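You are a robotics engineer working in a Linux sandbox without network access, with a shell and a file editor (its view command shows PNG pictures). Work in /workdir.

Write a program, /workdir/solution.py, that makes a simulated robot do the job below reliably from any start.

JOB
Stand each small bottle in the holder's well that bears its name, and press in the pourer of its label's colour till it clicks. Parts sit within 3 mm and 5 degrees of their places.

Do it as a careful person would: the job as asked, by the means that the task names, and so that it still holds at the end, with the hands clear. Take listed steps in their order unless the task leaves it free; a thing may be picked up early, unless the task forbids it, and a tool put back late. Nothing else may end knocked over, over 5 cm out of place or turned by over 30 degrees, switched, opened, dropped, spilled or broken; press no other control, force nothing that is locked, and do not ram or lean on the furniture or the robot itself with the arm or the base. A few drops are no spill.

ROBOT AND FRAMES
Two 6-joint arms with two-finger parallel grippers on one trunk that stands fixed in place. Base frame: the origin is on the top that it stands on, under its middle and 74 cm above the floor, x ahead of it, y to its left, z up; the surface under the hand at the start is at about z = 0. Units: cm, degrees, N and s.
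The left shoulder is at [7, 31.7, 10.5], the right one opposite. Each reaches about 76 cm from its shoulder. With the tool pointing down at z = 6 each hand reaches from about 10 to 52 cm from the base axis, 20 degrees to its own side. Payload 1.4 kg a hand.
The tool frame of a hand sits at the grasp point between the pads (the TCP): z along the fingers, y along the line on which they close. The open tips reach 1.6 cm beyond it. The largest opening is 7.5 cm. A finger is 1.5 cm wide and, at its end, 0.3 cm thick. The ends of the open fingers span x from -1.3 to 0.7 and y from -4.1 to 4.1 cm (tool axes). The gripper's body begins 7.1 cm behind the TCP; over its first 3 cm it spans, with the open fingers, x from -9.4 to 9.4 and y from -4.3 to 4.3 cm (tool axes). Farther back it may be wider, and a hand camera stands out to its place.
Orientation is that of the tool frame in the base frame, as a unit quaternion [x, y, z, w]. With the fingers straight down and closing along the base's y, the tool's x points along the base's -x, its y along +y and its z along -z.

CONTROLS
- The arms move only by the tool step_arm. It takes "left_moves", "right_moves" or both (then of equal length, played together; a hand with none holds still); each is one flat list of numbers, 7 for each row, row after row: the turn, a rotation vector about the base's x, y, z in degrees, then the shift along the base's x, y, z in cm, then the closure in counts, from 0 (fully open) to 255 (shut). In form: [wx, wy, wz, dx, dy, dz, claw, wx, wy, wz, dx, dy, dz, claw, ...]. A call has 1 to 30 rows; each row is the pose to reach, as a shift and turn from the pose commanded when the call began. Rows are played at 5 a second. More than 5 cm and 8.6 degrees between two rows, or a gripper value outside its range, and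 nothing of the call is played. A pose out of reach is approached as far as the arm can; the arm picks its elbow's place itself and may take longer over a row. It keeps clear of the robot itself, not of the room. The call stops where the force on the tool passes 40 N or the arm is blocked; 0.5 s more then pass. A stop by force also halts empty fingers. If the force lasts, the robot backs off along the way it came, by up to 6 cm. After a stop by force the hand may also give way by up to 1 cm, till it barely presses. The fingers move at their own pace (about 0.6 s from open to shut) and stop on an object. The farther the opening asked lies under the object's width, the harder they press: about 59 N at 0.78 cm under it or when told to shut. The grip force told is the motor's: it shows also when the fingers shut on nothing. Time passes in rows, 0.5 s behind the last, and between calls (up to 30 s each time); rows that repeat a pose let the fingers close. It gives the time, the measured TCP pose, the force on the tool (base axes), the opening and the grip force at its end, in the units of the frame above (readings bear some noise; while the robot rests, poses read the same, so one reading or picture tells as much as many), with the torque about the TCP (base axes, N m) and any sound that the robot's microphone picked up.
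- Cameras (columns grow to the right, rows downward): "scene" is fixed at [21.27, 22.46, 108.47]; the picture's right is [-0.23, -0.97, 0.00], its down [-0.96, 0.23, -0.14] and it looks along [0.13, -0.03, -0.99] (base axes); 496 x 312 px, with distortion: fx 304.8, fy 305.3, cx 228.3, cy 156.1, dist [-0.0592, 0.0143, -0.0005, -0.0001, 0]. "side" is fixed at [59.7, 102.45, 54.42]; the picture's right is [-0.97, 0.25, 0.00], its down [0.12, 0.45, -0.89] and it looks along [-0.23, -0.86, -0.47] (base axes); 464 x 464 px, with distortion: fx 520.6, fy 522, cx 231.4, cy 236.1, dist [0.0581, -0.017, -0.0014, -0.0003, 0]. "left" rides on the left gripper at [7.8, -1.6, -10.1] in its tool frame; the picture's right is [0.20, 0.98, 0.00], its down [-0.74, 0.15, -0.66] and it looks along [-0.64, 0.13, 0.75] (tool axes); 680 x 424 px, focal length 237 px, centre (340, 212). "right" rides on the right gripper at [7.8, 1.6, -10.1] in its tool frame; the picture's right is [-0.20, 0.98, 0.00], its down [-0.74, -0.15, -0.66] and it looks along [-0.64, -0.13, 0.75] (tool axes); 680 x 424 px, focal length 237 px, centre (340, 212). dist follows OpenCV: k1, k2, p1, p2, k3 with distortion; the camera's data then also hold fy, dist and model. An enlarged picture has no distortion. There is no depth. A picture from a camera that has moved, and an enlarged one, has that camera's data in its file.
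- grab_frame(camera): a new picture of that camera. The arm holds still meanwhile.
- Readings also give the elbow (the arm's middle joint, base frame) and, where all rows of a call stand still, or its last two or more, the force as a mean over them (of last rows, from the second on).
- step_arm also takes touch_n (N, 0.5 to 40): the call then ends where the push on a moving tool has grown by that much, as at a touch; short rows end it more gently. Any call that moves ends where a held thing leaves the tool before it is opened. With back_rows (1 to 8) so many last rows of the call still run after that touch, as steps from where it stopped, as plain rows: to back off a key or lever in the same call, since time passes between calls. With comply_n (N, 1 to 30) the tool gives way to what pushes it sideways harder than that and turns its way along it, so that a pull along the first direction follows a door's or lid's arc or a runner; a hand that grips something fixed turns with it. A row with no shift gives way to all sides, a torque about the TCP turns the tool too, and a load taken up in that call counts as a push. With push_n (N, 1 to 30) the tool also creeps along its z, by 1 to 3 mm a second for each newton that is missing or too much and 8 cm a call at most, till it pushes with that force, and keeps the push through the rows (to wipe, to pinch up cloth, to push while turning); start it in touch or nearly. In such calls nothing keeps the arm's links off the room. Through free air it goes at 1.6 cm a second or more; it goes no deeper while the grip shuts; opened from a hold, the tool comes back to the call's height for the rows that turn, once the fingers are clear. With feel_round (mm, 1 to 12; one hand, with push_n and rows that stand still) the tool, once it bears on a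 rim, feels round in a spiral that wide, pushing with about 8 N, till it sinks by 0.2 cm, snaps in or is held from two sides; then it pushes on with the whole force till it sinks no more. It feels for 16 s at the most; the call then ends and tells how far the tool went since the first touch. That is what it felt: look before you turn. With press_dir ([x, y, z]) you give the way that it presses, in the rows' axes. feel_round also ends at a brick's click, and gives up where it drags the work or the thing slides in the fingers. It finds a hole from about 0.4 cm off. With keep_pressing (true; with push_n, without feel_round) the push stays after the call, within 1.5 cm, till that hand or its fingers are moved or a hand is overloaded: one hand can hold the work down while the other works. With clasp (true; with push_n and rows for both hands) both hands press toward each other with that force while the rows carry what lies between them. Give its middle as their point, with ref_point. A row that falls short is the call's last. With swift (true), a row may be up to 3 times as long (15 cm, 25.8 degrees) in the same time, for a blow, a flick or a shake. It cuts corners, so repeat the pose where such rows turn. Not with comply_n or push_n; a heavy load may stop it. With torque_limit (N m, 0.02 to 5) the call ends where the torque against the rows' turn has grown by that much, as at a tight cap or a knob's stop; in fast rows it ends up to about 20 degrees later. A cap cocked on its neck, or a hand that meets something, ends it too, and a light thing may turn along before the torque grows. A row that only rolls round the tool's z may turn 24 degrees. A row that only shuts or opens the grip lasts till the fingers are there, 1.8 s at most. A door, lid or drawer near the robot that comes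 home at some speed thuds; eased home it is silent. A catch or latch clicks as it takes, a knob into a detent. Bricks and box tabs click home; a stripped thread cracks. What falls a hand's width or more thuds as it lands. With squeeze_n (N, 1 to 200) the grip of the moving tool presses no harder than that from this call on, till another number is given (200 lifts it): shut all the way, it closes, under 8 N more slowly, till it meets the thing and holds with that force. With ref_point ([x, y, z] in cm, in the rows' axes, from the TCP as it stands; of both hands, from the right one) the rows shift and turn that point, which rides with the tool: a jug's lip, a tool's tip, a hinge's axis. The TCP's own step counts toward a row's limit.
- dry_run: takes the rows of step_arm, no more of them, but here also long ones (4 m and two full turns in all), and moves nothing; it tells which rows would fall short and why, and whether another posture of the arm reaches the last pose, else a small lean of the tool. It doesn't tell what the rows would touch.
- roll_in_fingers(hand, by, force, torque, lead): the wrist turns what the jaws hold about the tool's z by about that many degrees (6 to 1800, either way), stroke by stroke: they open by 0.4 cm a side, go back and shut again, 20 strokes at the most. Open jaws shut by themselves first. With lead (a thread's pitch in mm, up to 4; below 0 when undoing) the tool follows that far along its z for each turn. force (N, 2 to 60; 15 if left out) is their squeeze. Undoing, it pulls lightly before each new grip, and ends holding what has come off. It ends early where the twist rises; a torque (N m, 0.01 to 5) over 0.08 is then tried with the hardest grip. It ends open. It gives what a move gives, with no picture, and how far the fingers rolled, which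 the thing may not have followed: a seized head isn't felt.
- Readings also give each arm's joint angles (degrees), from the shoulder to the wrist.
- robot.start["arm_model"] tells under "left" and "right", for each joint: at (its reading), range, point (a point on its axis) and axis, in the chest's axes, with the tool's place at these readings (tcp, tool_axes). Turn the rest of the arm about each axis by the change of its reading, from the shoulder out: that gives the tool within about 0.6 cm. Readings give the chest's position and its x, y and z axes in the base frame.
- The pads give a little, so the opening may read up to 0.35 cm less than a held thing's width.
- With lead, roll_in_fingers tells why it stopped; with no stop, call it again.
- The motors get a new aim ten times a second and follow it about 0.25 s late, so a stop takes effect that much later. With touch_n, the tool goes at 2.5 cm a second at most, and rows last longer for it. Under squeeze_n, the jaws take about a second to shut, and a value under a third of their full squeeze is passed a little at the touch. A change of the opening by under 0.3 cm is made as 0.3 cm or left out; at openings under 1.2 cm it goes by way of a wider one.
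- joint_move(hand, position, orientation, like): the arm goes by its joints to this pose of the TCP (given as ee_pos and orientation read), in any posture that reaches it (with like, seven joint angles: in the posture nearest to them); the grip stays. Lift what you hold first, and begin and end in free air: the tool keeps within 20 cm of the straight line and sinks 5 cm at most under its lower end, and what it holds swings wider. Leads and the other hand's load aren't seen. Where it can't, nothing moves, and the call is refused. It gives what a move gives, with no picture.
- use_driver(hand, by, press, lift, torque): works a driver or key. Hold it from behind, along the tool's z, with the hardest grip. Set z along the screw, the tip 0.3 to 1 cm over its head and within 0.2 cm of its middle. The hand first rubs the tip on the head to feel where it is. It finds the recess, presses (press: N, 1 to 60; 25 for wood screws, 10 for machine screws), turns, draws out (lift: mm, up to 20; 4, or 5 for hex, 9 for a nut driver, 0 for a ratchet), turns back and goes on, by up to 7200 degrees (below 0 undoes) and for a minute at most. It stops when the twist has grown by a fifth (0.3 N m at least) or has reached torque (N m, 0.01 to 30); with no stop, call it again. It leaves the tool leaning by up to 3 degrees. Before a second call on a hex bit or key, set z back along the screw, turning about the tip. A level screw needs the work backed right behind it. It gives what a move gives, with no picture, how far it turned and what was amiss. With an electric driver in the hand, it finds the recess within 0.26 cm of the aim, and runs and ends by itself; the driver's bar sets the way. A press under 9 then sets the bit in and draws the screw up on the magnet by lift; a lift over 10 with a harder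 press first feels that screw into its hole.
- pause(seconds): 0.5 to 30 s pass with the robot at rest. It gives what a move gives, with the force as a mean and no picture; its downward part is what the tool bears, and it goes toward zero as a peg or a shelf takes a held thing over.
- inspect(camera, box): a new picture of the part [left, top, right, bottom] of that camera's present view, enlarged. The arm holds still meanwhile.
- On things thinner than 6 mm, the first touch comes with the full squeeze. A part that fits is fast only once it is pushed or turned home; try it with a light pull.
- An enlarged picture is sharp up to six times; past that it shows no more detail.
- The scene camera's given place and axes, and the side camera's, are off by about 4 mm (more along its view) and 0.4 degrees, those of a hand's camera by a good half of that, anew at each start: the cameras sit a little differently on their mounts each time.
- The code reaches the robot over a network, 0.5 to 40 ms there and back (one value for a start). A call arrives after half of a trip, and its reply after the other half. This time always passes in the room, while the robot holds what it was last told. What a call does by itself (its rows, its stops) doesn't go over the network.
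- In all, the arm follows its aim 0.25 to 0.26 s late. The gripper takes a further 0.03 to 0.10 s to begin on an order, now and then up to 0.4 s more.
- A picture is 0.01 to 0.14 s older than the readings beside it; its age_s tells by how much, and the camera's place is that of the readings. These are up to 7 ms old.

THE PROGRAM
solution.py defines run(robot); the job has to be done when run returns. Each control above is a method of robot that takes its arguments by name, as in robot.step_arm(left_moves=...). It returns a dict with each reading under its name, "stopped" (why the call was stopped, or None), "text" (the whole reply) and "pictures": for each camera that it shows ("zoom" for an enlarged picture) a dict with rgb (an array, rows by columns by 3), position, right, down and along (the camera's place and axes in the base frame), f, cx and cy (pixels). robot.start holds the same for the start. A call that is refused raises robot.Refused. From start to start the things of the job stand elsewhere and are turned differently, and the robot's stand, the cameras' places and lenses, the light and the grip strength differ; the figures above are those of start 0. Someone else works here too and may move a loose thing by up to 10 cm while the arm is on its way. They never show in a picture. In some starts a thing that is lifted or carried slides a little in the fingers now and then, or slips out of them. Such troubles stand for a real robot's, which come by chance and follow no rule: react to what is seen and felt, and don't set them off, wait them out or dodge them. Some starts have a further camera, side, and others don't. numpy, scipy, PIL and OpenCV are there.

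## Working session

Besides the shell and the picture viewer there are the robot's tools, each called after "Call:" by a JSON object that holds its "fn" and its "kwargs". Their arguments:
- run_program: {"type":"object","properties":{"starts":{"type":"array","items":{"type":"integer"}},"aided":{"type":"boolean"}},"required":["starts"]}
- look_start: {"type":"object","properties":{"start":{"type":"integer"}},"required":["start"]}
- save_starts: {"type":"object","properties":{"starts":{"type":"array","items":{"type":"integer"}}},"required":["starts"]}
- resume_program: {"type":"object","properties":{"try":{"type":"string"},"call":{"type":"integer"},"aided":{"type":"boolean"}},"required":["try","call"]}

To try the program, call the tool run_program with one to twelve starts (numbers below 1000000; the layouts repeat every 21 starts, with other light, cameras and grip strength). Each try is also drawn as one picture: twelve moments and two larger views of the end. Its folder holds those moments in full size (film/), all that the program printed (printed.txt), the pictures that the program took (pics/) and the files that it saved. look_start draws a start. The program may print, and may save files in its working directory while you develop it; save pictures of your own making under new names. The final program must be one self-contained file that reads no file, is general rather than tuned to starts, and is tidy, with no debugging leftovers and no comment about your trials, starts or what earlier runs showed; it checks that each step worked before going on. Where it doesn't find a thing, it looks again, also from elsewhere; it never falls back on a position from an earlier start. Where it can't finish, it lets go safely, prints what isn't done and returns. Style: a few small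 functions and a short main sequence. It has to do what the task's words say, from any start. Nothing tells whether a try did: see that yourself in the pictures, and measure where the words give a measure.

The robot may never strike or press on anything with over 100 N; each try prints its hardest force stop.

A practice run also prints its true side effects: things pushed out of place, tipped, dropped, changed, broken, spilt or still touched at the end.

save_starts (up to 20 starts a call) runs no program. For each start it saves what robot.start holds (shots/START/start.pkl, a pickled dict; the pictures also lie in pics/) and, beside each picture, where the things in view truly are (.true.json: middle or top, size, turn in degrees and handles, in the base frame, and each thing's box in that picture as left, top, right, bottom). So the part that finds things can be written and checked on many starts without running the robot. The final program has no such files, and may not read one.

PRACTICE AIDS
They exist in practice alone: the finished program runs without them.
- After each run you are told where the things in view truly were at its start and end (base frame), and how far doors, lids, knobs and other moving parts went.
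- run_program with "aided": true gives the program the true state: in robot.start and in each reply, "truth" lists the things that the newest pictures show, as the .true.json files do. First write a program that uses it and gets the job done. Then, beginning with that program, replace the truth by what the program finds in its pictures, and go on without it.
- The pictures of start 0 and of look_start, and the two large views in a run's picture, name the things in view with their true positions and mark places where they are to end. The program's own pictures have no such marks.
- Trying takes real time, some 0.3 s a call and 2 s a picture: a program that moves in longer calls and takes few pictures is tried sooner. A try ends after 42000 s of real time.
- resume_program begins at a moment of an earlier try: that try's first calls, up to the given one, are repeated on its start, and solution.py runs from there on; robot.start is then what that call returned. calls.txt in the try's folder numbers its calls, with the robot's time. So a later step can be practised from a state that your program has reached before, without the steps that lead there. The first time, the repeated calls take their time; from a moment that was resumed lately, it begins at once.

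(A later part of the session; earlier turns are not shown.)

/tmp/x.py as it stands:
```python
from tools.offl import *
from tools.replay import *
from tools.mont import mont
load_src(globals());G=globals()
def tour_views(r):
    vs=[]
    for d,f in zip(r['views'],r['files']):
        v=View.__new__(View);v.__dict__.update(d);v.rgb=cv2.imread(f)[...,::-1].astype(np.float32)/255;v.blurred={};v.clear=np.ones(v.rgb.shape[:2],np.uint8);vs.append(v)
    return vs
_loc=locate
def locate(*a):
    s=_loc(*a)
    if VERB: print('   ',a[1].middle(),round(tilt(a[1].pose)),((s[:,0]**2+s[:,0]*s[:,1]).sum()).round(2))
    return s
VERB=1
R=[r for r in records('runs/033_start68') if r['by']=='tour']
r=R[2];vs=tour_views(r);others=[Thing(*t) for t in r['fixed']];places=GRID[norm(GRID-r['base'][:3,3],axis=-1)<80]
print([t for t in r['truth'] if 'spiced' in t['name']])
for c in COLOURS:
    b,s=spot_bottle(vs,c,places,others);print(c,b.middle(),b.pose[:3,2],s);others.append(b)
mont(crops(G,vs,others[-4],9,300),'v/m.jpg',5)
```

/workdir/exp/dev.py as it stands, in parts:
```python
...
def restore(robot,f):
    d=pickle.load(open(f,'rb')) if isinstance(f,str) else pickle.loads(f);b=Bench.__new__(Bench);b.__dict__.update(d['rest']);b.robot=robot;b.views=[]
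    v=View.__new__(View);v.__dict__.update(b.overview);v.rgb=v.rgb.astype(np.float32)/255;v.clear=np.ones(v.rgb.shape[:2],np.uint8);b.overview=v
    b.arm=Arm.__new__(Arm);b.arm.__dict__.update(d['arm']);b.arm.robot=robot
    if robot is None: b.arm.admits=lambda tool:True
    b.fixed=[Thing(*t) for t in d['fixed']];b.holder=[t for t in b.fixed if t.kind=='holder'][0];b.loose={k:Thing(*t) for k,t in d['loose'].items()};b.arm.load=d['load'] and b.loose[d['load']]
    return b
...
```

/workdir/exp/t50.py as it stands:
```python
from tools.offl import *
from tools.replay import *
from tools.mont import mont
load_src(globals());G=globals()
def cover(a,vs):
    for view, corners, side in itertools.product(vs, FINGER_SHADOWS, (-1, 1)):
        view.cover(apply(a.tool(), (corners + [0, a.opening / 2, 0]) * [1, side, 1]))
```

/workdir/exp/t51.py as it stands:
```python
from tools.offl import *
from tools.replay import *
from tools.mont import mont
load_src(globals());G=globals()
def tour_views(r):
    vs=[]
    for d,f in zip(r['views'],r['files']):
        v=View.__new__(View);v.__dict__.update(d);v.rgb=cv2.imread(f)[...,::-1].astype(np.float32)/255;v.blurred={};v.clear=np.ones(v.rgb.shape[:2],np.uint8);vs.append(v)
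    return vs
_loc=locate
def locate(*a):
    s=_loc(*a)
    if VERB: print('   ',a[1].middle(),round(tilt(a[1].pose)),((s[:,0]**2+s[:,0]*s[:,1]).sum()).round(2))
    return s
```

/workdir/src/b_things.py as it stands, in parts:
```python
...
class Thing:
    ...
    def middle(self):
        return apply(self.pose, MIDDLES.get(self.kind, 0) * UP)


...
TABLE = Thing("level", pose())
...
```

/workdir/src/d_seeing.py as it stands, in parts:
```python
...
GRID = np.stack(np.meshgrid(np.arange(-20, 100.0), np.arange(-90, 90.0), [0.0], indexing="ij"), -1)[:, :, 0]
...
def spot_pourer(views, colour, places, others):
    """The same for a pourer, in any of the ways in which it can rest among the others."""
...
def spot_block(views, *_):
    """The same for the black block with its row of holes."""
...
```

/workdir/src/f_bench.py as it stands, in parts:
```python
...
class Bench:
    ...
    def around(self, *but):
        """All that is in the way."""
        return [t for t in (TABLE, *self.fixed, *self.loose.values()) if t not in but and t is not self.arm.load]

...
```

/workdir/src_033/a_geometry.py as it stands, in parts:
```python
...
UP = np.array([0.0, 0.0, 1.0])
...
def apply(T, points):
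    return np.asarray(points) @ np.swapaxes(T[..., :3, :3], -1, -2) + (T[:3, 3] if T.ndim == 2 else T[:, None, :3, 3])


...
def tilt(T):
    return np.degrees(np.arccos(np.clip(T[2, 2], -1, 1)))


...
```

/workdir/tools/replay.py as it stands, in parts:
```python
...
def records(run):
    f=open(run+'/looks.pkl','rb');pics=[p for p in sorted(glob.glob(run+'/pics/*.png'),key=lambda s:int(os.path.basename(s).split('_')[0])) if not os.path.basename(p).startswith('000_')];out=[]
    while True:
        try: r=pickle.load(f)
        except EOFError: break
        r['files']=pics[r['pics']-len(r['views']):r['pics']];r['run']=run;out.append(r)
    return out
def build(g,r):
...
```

View /workdir/v/m.jpg

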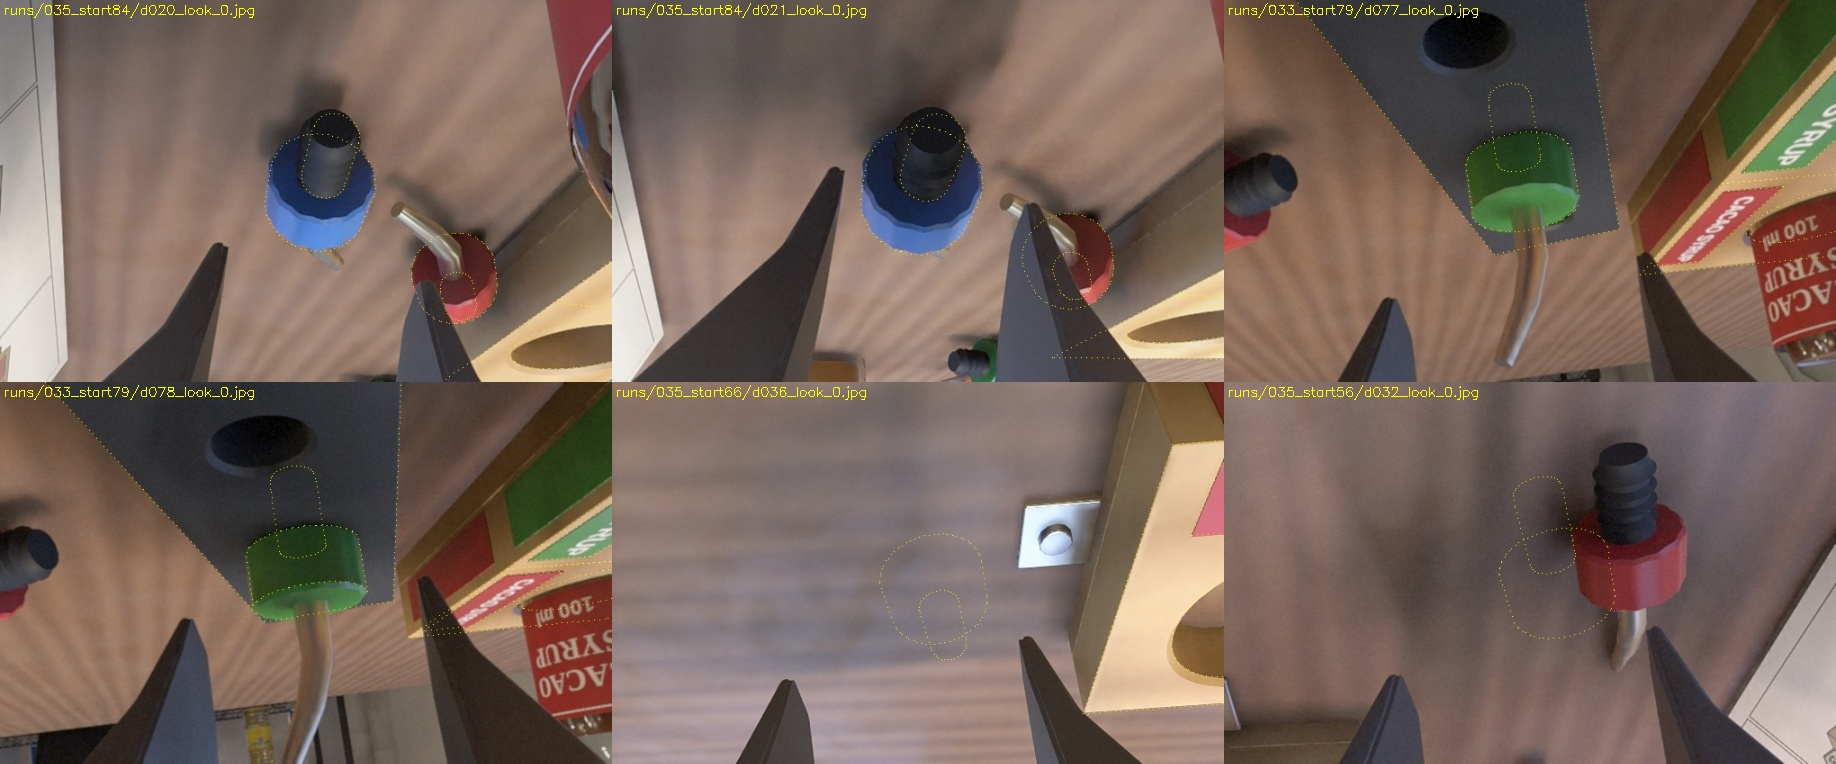

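```bash
cd /workdir; cat exp/t50.py - > /tmp/x.py <<'EOF'
r=[r for r in records('runs/035_start56') if r['id']==32][0]
a,vs,sp=build(G,r);cover(a,vs)
b=restore(None,sorted(glob.glob('runs/035_start56/state*.pkl'),key=lambda s:int(s.split('state')[1][:-4]))[3])
t=[t for t in sp if t.colour=='red'][0]
print(t.middle(),[ (x['name'],x['centre']) for x in r['truth'] if 'red' in x['name']])
places = GRID[norm((GRID - t.middle())[..., :2], axis=-1) < 12]
others=b.around(b.loose['pourer','red'],TABLE)
_loc=locate
def locate(*a):
    s=_loc(*a);print(a[1].middle(),tilt(a[1].pose),s.ravel());return s
rival,s=spot_pourer(vs,'red',places,others);print(rival and rival.middle(),s)
h=cv2.cvtColor(vs[1].rgb,cv2.COLOR_RGB2HSV)
for p in ((450,220),(450,240),(410,190),(490,170),(500,200),(100,100)): print(p,h[p[1],p[0]])
EOF
python3 - < /tmp/x.py
```

```text
[28.95  7.82  1.5 ] [('red pourer', [31.6, 8.6, 1.5])]
[29.91  9.45  1.46] 89.52751324991274 [0.45 0.14 0.44 0.14]
[29.84  8.94  1.68] 117.99261397658526 [0.15 0.14 0.19 0.1 ]
[29.91  9.45  1.46] 0.09020952641856604
(450, 220) [357.5    0.73   0.39]
(450, 240) [356.67   0.77   0.37]
(410, 190) [355.71   0.82   0.2 ]
(490, 170) [355.81   0.77   0.22]
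(500, 200) [353.77   0.62   0.49]
(100, 100) [15.43  0.29  0.47]
```

```bash
cd /workdir; cat exp/t51.py - > /tmp/x.py <<'EOF'
VERB=0
for run in sorted(glob.glob('runs/03[235]*')):
    for k,r in enumerate([r for r in records(run) if r['by']=='tour']):
        odd=[t for t in r['truth'] if t['name'].endswith('pourer') and 1.8<t['centre'][2]<10]
        if not odd: continue
        vs=tour_views(r);others=[Thing(*t) for t in r['fixed']]
        bl,_=spot_block(vs);others.append(bl)
        for t in odd:
            c=t['name'].split()[0]
            places=GRID[norm((GRID-t['centre'])[...,:2],axis=-1)<6]
            p,s=spot_pourer(vs,c,places,others)
            if not p: print(run,k,c,'none');continue
            out=[f"{apply(p.pose,4*UP)[2]-t['centre'][2]:+.2f} {tilt(p.pose)-t['tilt']:+.0f}"]
            for sp in ((.5,.5,.3,4,4,6),):
                q=Thing('pourer',p.pose,c);locate(vs,q,sp,.5,.2);out.append(f"{apply(q.pose,4*UP)[2]-t['centre'][2]:+.2f} {tilt(q.pose)-t['tilt']:+.0f}")
            print(run[5:],k,c,t['centre'][2],t['tilt'],round(s,1),out)
EOF
python3 - < /tmp/x.py
```

```text
032_start54 0 blue 5.0 0 4.3 ['-0.05 +0', '-0.03 +3']
032_start60 1 green 2.1 66 4.2 ['-0.88 +52', '-0.80 +49']
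032_start60 2 green 2.1 66 4.0 ['+0.64 +1', '+0.23 -1']
032_start60 3 green 2.1 66 3.1 ['+0.71 +1', '+0.26 -1']
032_start60 4 green 2.1 66 2.7 ['+0.76 +1', '+0.26 -1']
032_start60 5 green 2.1 66 3.0 ['+0.67 +1', '+0.18 -2']
033_start69 0 red 3.1 70 2.4 ['+0.07 -2', '+0.18 -2']
033_start73 0 blue 5.0 0 3.7 ['-0.04 +0', '+0.01 +3']
033_start79 0 green 4.8 0 3.0 ['+0.15 +0', '+0.18 +3']
033_start79 0 red 3.0 70 3.4 ['+0.19 -2', '+0.24 -1']
033_start79 1 green 4.8 0 3.1 ['+0.13 +0', '+0.15 +3']
035_start80 0 orange 5.0 0 2.4 ['-0.08 +0', '-0.07 +2']
035_start80 0 red 5.0 0 3.1 ['+0.02 +0', '+0.14 +0']
035_start85 0 blue 5.0 0 3.1 ['-0.04 +0', '-0.04 +10']
035_start85 1 blue 3.1 67 3.3 ['+0.10 +1', '+0.27 -3']
035_start85 2 blue 3.1 67 3.5 ['+0.07 +1', '+0.26 -4']
035_start85 3 blue 3.2 64 3.4 ['-0.02 +4', '+0.10 +3']
035_start90 0 red 3.1 70 2.5 ['+0.06 -2', '+0.15 -2']
```

```bash
cd /workdir; wc -l src/*; cat tools/build.sh; cat src/a_geometry.py src/b_things.py
```

```text
   88 src/a_geometry.py
  107 src/b_things.py
  293 src/c_arm.py
  313 src/d_seeing.py
  118 src/e_looking.py
  115 src/f_bench.py
  281 src/g_moves.py
  174 src/h_job.py
 1489 total
#!/bin/bash
# build.sh [extra files...]  -> solution.py
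cd /workdir; cat src/*.py "$@" > solution.py; python3 -m py_compile solution.py && wc -l solution.py
"""Stand four bottles in their named wells and press a pourer of the same colour into each.

Lengths are in cm and angles in degrees. A pose is a 4 x 4 matrix in the base frame.
"""
import itertools
from collections import Counter, namedtuple
from contextlib import suppress
from dataclasses import dataclass

import cv2
import numpy as np
from numpy.linalg import inv, norm
from scipy.optimize import least_squares
from scipy.sparse.csgraph import dijkstra
from scipy.spatial.transform import Rotation

COLOURS = ("blue", "orange", "green", "red")  # in the leaflet's order
WELLS = (-12.75, -4.25, 4.25, 12.75)
HOLDER_TOP, WELL_FLOOR, WELL_RADIUS = 3.4, 1.0, 2.8
BLOCK_TOP = 2.8
MOUTH = 11.8  # above the bottle's foot
CORK, COLLAR = 2.0, 2.75  # the cork's length and the collar's middle, from the cork's end
UP = np.array([0.0, 0.0, 1.0])
RANDOM = np.random.default_rng(0)


class Setback(Exception):
    """A step did not work out; it can be tried anew after another look."""


class NoWay(Setback):
    """A step cannot be begun as things stand; nothing has been touched."""


# ---------------------------------------------------------------- geometry

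def pose(place=(0, 0, 0), turn=(0, 0, 0)):
    """A pose from a place and a rotation vector or matrix."""
    T = np.eye(4)
    T[:3, 3] = place
    T[:3, :3] = turn if np.ndim(turn) == 2 else cv2.Rodrigues(np.radians(np.array(turn, float)))[0]
    return T


def apply(T, points):
    return np.asarray(points) @ np.swapaxes(T[..., :3, :3], -1, -2) + (T[:3, 3] if T.ndim == 2 else T[:, None, :3, 3])


def nudged(T, change):
    """T, shifted by change[:3] and turned about its own origin by change[3:]."""
    return pose(T[:3, 3] + change[:3], change[3:]) @ pose(turn=T[:3, :3])


def gap(A, B):
    """The change that takes pose A to pose B."""
    return np.r_[B[:3, 3] - A[:3, 3], Rotation.from_matrix(B[:3, :3] @ A[:3, :3].T).as_rotvec(degrees=True)]


def raised(T, height):
    return pose(height * UP) @ T


def aligned(T, goal):
    """The pose with goal's place and axis that is turned least from T."""
    return pose(goal[:3, 3], Rotation.align_vectors([goal[:3, 2]], [T[:3, 2]])[0].as_matrix() @ T[:3, :3])


def unit(v):
    return v / (norm(v, axis=-1, keepdims=True) + 1e-9)


def tilt(T):
    return np.degrees(np.arccos(np.clip(T[2, 2], -1, 1)))


def ramp(x, low, high):
    return np.clip((x - low) / (high - low), 0, 1)


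def ring(radius, z, x=0.0, corners=32):
    a = (np.arange(corners) + 0.5) * 2 * np.pi / corners
    return np.c_[x + radius * np.cos(a), radius * np.sin(a), np.full(corners, z)]


def cuboid(xs, ys, zs):
    return np.array(list(itertools.product(xs, ys, zs)), float)


# ---------------------------------------------------------------- things

@dataclass(eq=False)
class Thing:
    kind: str
    pose: np.ndarray
    colour: object = None  # for the holder, the colours of its four name labels
    votes: object = 0  # for a pourer, what speaks for each turn of its spout, in steps of 10 degrees

    def __str__(self):
        return f"{self.colour} {self.kind}"

    def middle(self):
        return apply(self.pose, MIDDLES.get(self.kind, 0) * UP)


SEAT = pose((MOUTH - CORK) * UP)  # of a pourer, in its bottle's frame
LYING = {"pourer": pose((-COLLAR, 0, 1.5), (0, 90, 0)), "bottle": pose((-4.7, 0, 2.72), (0, 90, 0))}
TABLE = Thing("level", pose())
CROWD = Thing("level", pose(MOUTH * UP))  # above it, nothing is in the way that has yet to be found


# A convex part of one shade. Its form is "solid", "hole" (the shade is round it), or one that is given by two
# rings: "drum", or "band" if its ends are of another shade.
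Patch = namedtuple("Patch", "corners shade form roughness", defaults=("solid", 0))


def outlines(thing):
    """The patches that a thing shows."""
    c = thing.colour
    if thing.kind == "bottle":
        return [Patch(np.r_[ring(2.73, 2.5), ring(2.73, 6.85)], c, "band"),
                Patch(np.r_[ring(1.28, 9.52), ring(1.28, 10.8)], c, "drum")]
    if thing.kind == "pourer":
        return [Patch(np.r_[ring(1.48, 2.04), ring(1.48, 3.46)], c, "drum", 0.05),
                Patch(np.r_[ring(0.58, 0.0), ring(0.615, 0.25), ring(0.615, CORK)], "dark")]
    if thing.kind == "block":
        return [Patch(cuboid((-10, 10), (-2.5, 2.5), (0, BLOCK_TOP)), "slate")]
    if thing.kind == "fingers":
        return [Patch(FINGER * [1, side, 1], "slate") for side in (-1, 1)]
    if thing.kind == "leaflet":
        return [Patch(np.array([[x, y, z] for x in (-21, 21) for y, z in ((0, 0.3), (15.1, 26.5))]), "paper")]
    patches = []
    for x, label, ends in zip(WELLS, c, ((-17.5, -8.5), (-8.5, 0), (0, 8.5), (8.5, 17.5))):
        patches += [Patch(cuboid((x - 3.6, x + 3.6), (-5.7, -3.6), [HOLDER_TOP]), label),
                    Patch(cuboid(ends, (-6, 4), [HOLDER_TOP]), "wood"),
                    Patch(ring(WELL_RADIUS, HOLDER_TOP - 0.25, x), "wood", "hole")]
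    return patches


def fallen(thing):
    return thing.kind == "bottle" and tilt(thing.pose) > 45


def moved(thing, change):
    """A thing's pose after a shift and a turn about its middle."""
    middle = pose(MIDDLES.get(thing.kind, 0) * UP)
    return nudged(thing.pose @ middle, change) @ inv(middle)


MIDDLES = {"pourer": COLLAR, "bottle": 6}
FINGER = np.array([(0.6, 3.76, 1.5), (0.6, 4, 1.45), (0.65, 4.41, -1), (-0.8, 3.76, 1.2), (-4.15, 3.76, -3.5)])
FINGER_SHADOWS = [np.array([(x, y, z) for z, back, thick in ends for x in (back, 0.75) for y in (-0.06, thick)])
                  for ends in (((1.65, -0.8, 0.35), (-1, -2.7, 0.75)), ((-1, -2.7, 0.75), (-6.4, -7, 2.6)))]
SPOUT = np.c_[[0, 0, 0.08, 0.22, 0.38, 0.55, 0.85, 1.12, 1.36], np.zeros(9), np.linspace(4.1, 7.7, 9)]
SPOUT_RADII = np.linspace(0.42, 0.26, 9)[:, None]
RESTS = ((1.5, 90), (1.7, 118), (2.65, 68), (3.65, 0), (4.6, 90), (13.6, 0), (15, 0))  # collar height, tilt
BALLS = {  # x, y, z, radius: stand-ins for a carried thing
    "bottle": np.array([[0, 0, 6.5, 2.9], [0, 0, 3, 2.9], [0, 0, 10.7, 1.5]]
                       + [[*p, 0.8] for p in ring(2.0, 0.8, corners=8)]),
    "pourer": np.array([[0, 0, 0.7, 0.75], [0, 0, COLLAR, 1.5], [0, 0, 4.7, 0.6], [0.5, 0, 6.3, 0.6],
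                        [1.3, 0, 7.6, 0.5]])}


def solid(local, middle, half):
    """Distance of points from a box (three half sizes) or an upright cylinder (radius, half height)."""
    d = np.abs(local - middle)
    if len(half) == 2:
        d = np.stack([np.hypot(d[..., 0], d[..., 1]), d[..., 2]], -1)
    d = d - half
    return norm(np.maximum(d, 0), axis=-1) + np.minimum(d.max(-1), 0)


def distance(thing, points):
    """Distance of points from a thing's surface."""
    p = apply(inv(thing.pose), points)
    if thing.kind == "bottle":
        return np.min([solid(p, (0, 0, 4.2), (2.75, 4.2)), solid(p, (0, 0, 8.6), (2.0, 0.4)),
                       solid(p, (0, 0, 10), (1.3, 1.8))], axis=0)
    if thing.kind == "pourer":
        return np.min([solid(p, (0, 0, 1), (0.77, 1)), solid(p, (0, 0, COLLAR), (1.5, 0.75))]
                      + [norm(p - point, axis=-1) - 0.45 for point in SPOUT[::2]], axis=0)
    if thing.kind == "block":
        return solid(p, (0, 0, 1.4), (10, 2.5, 1.4))
    if thing.kind == "leaflet":
        return np.minimum(solid(apply(pose(turn=(30, 0, 0)), p), (0, 10, 15), (21.5, 10.3, 16)), 16 - p[..., 1])
    if thing.kind == "level":
        return p[..., 2]
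    if thing.kind == "pole":
        return np.minimum(solid(p, (0, 0, 5), (4.8, 5)), solid(p, (-1.5, 0, 50), (3.5, 50)))
    if thing.kind == "arm":
        return solid(p, (18, 0, 25), (28, 7, 25))
    off_well = np.hypot(np.abs(np.abs(p[..., 0]) - 8.5) - 4.25, p[..., 1])
    hollow = np.minimum(WELL_RADIUS - off_well, p[..., 2] - WELL_FLOOR)
    return np.maximum(solid(p, (0, -1, 0), (17.5, 5, HOLDER_TOP)), hollow)
```

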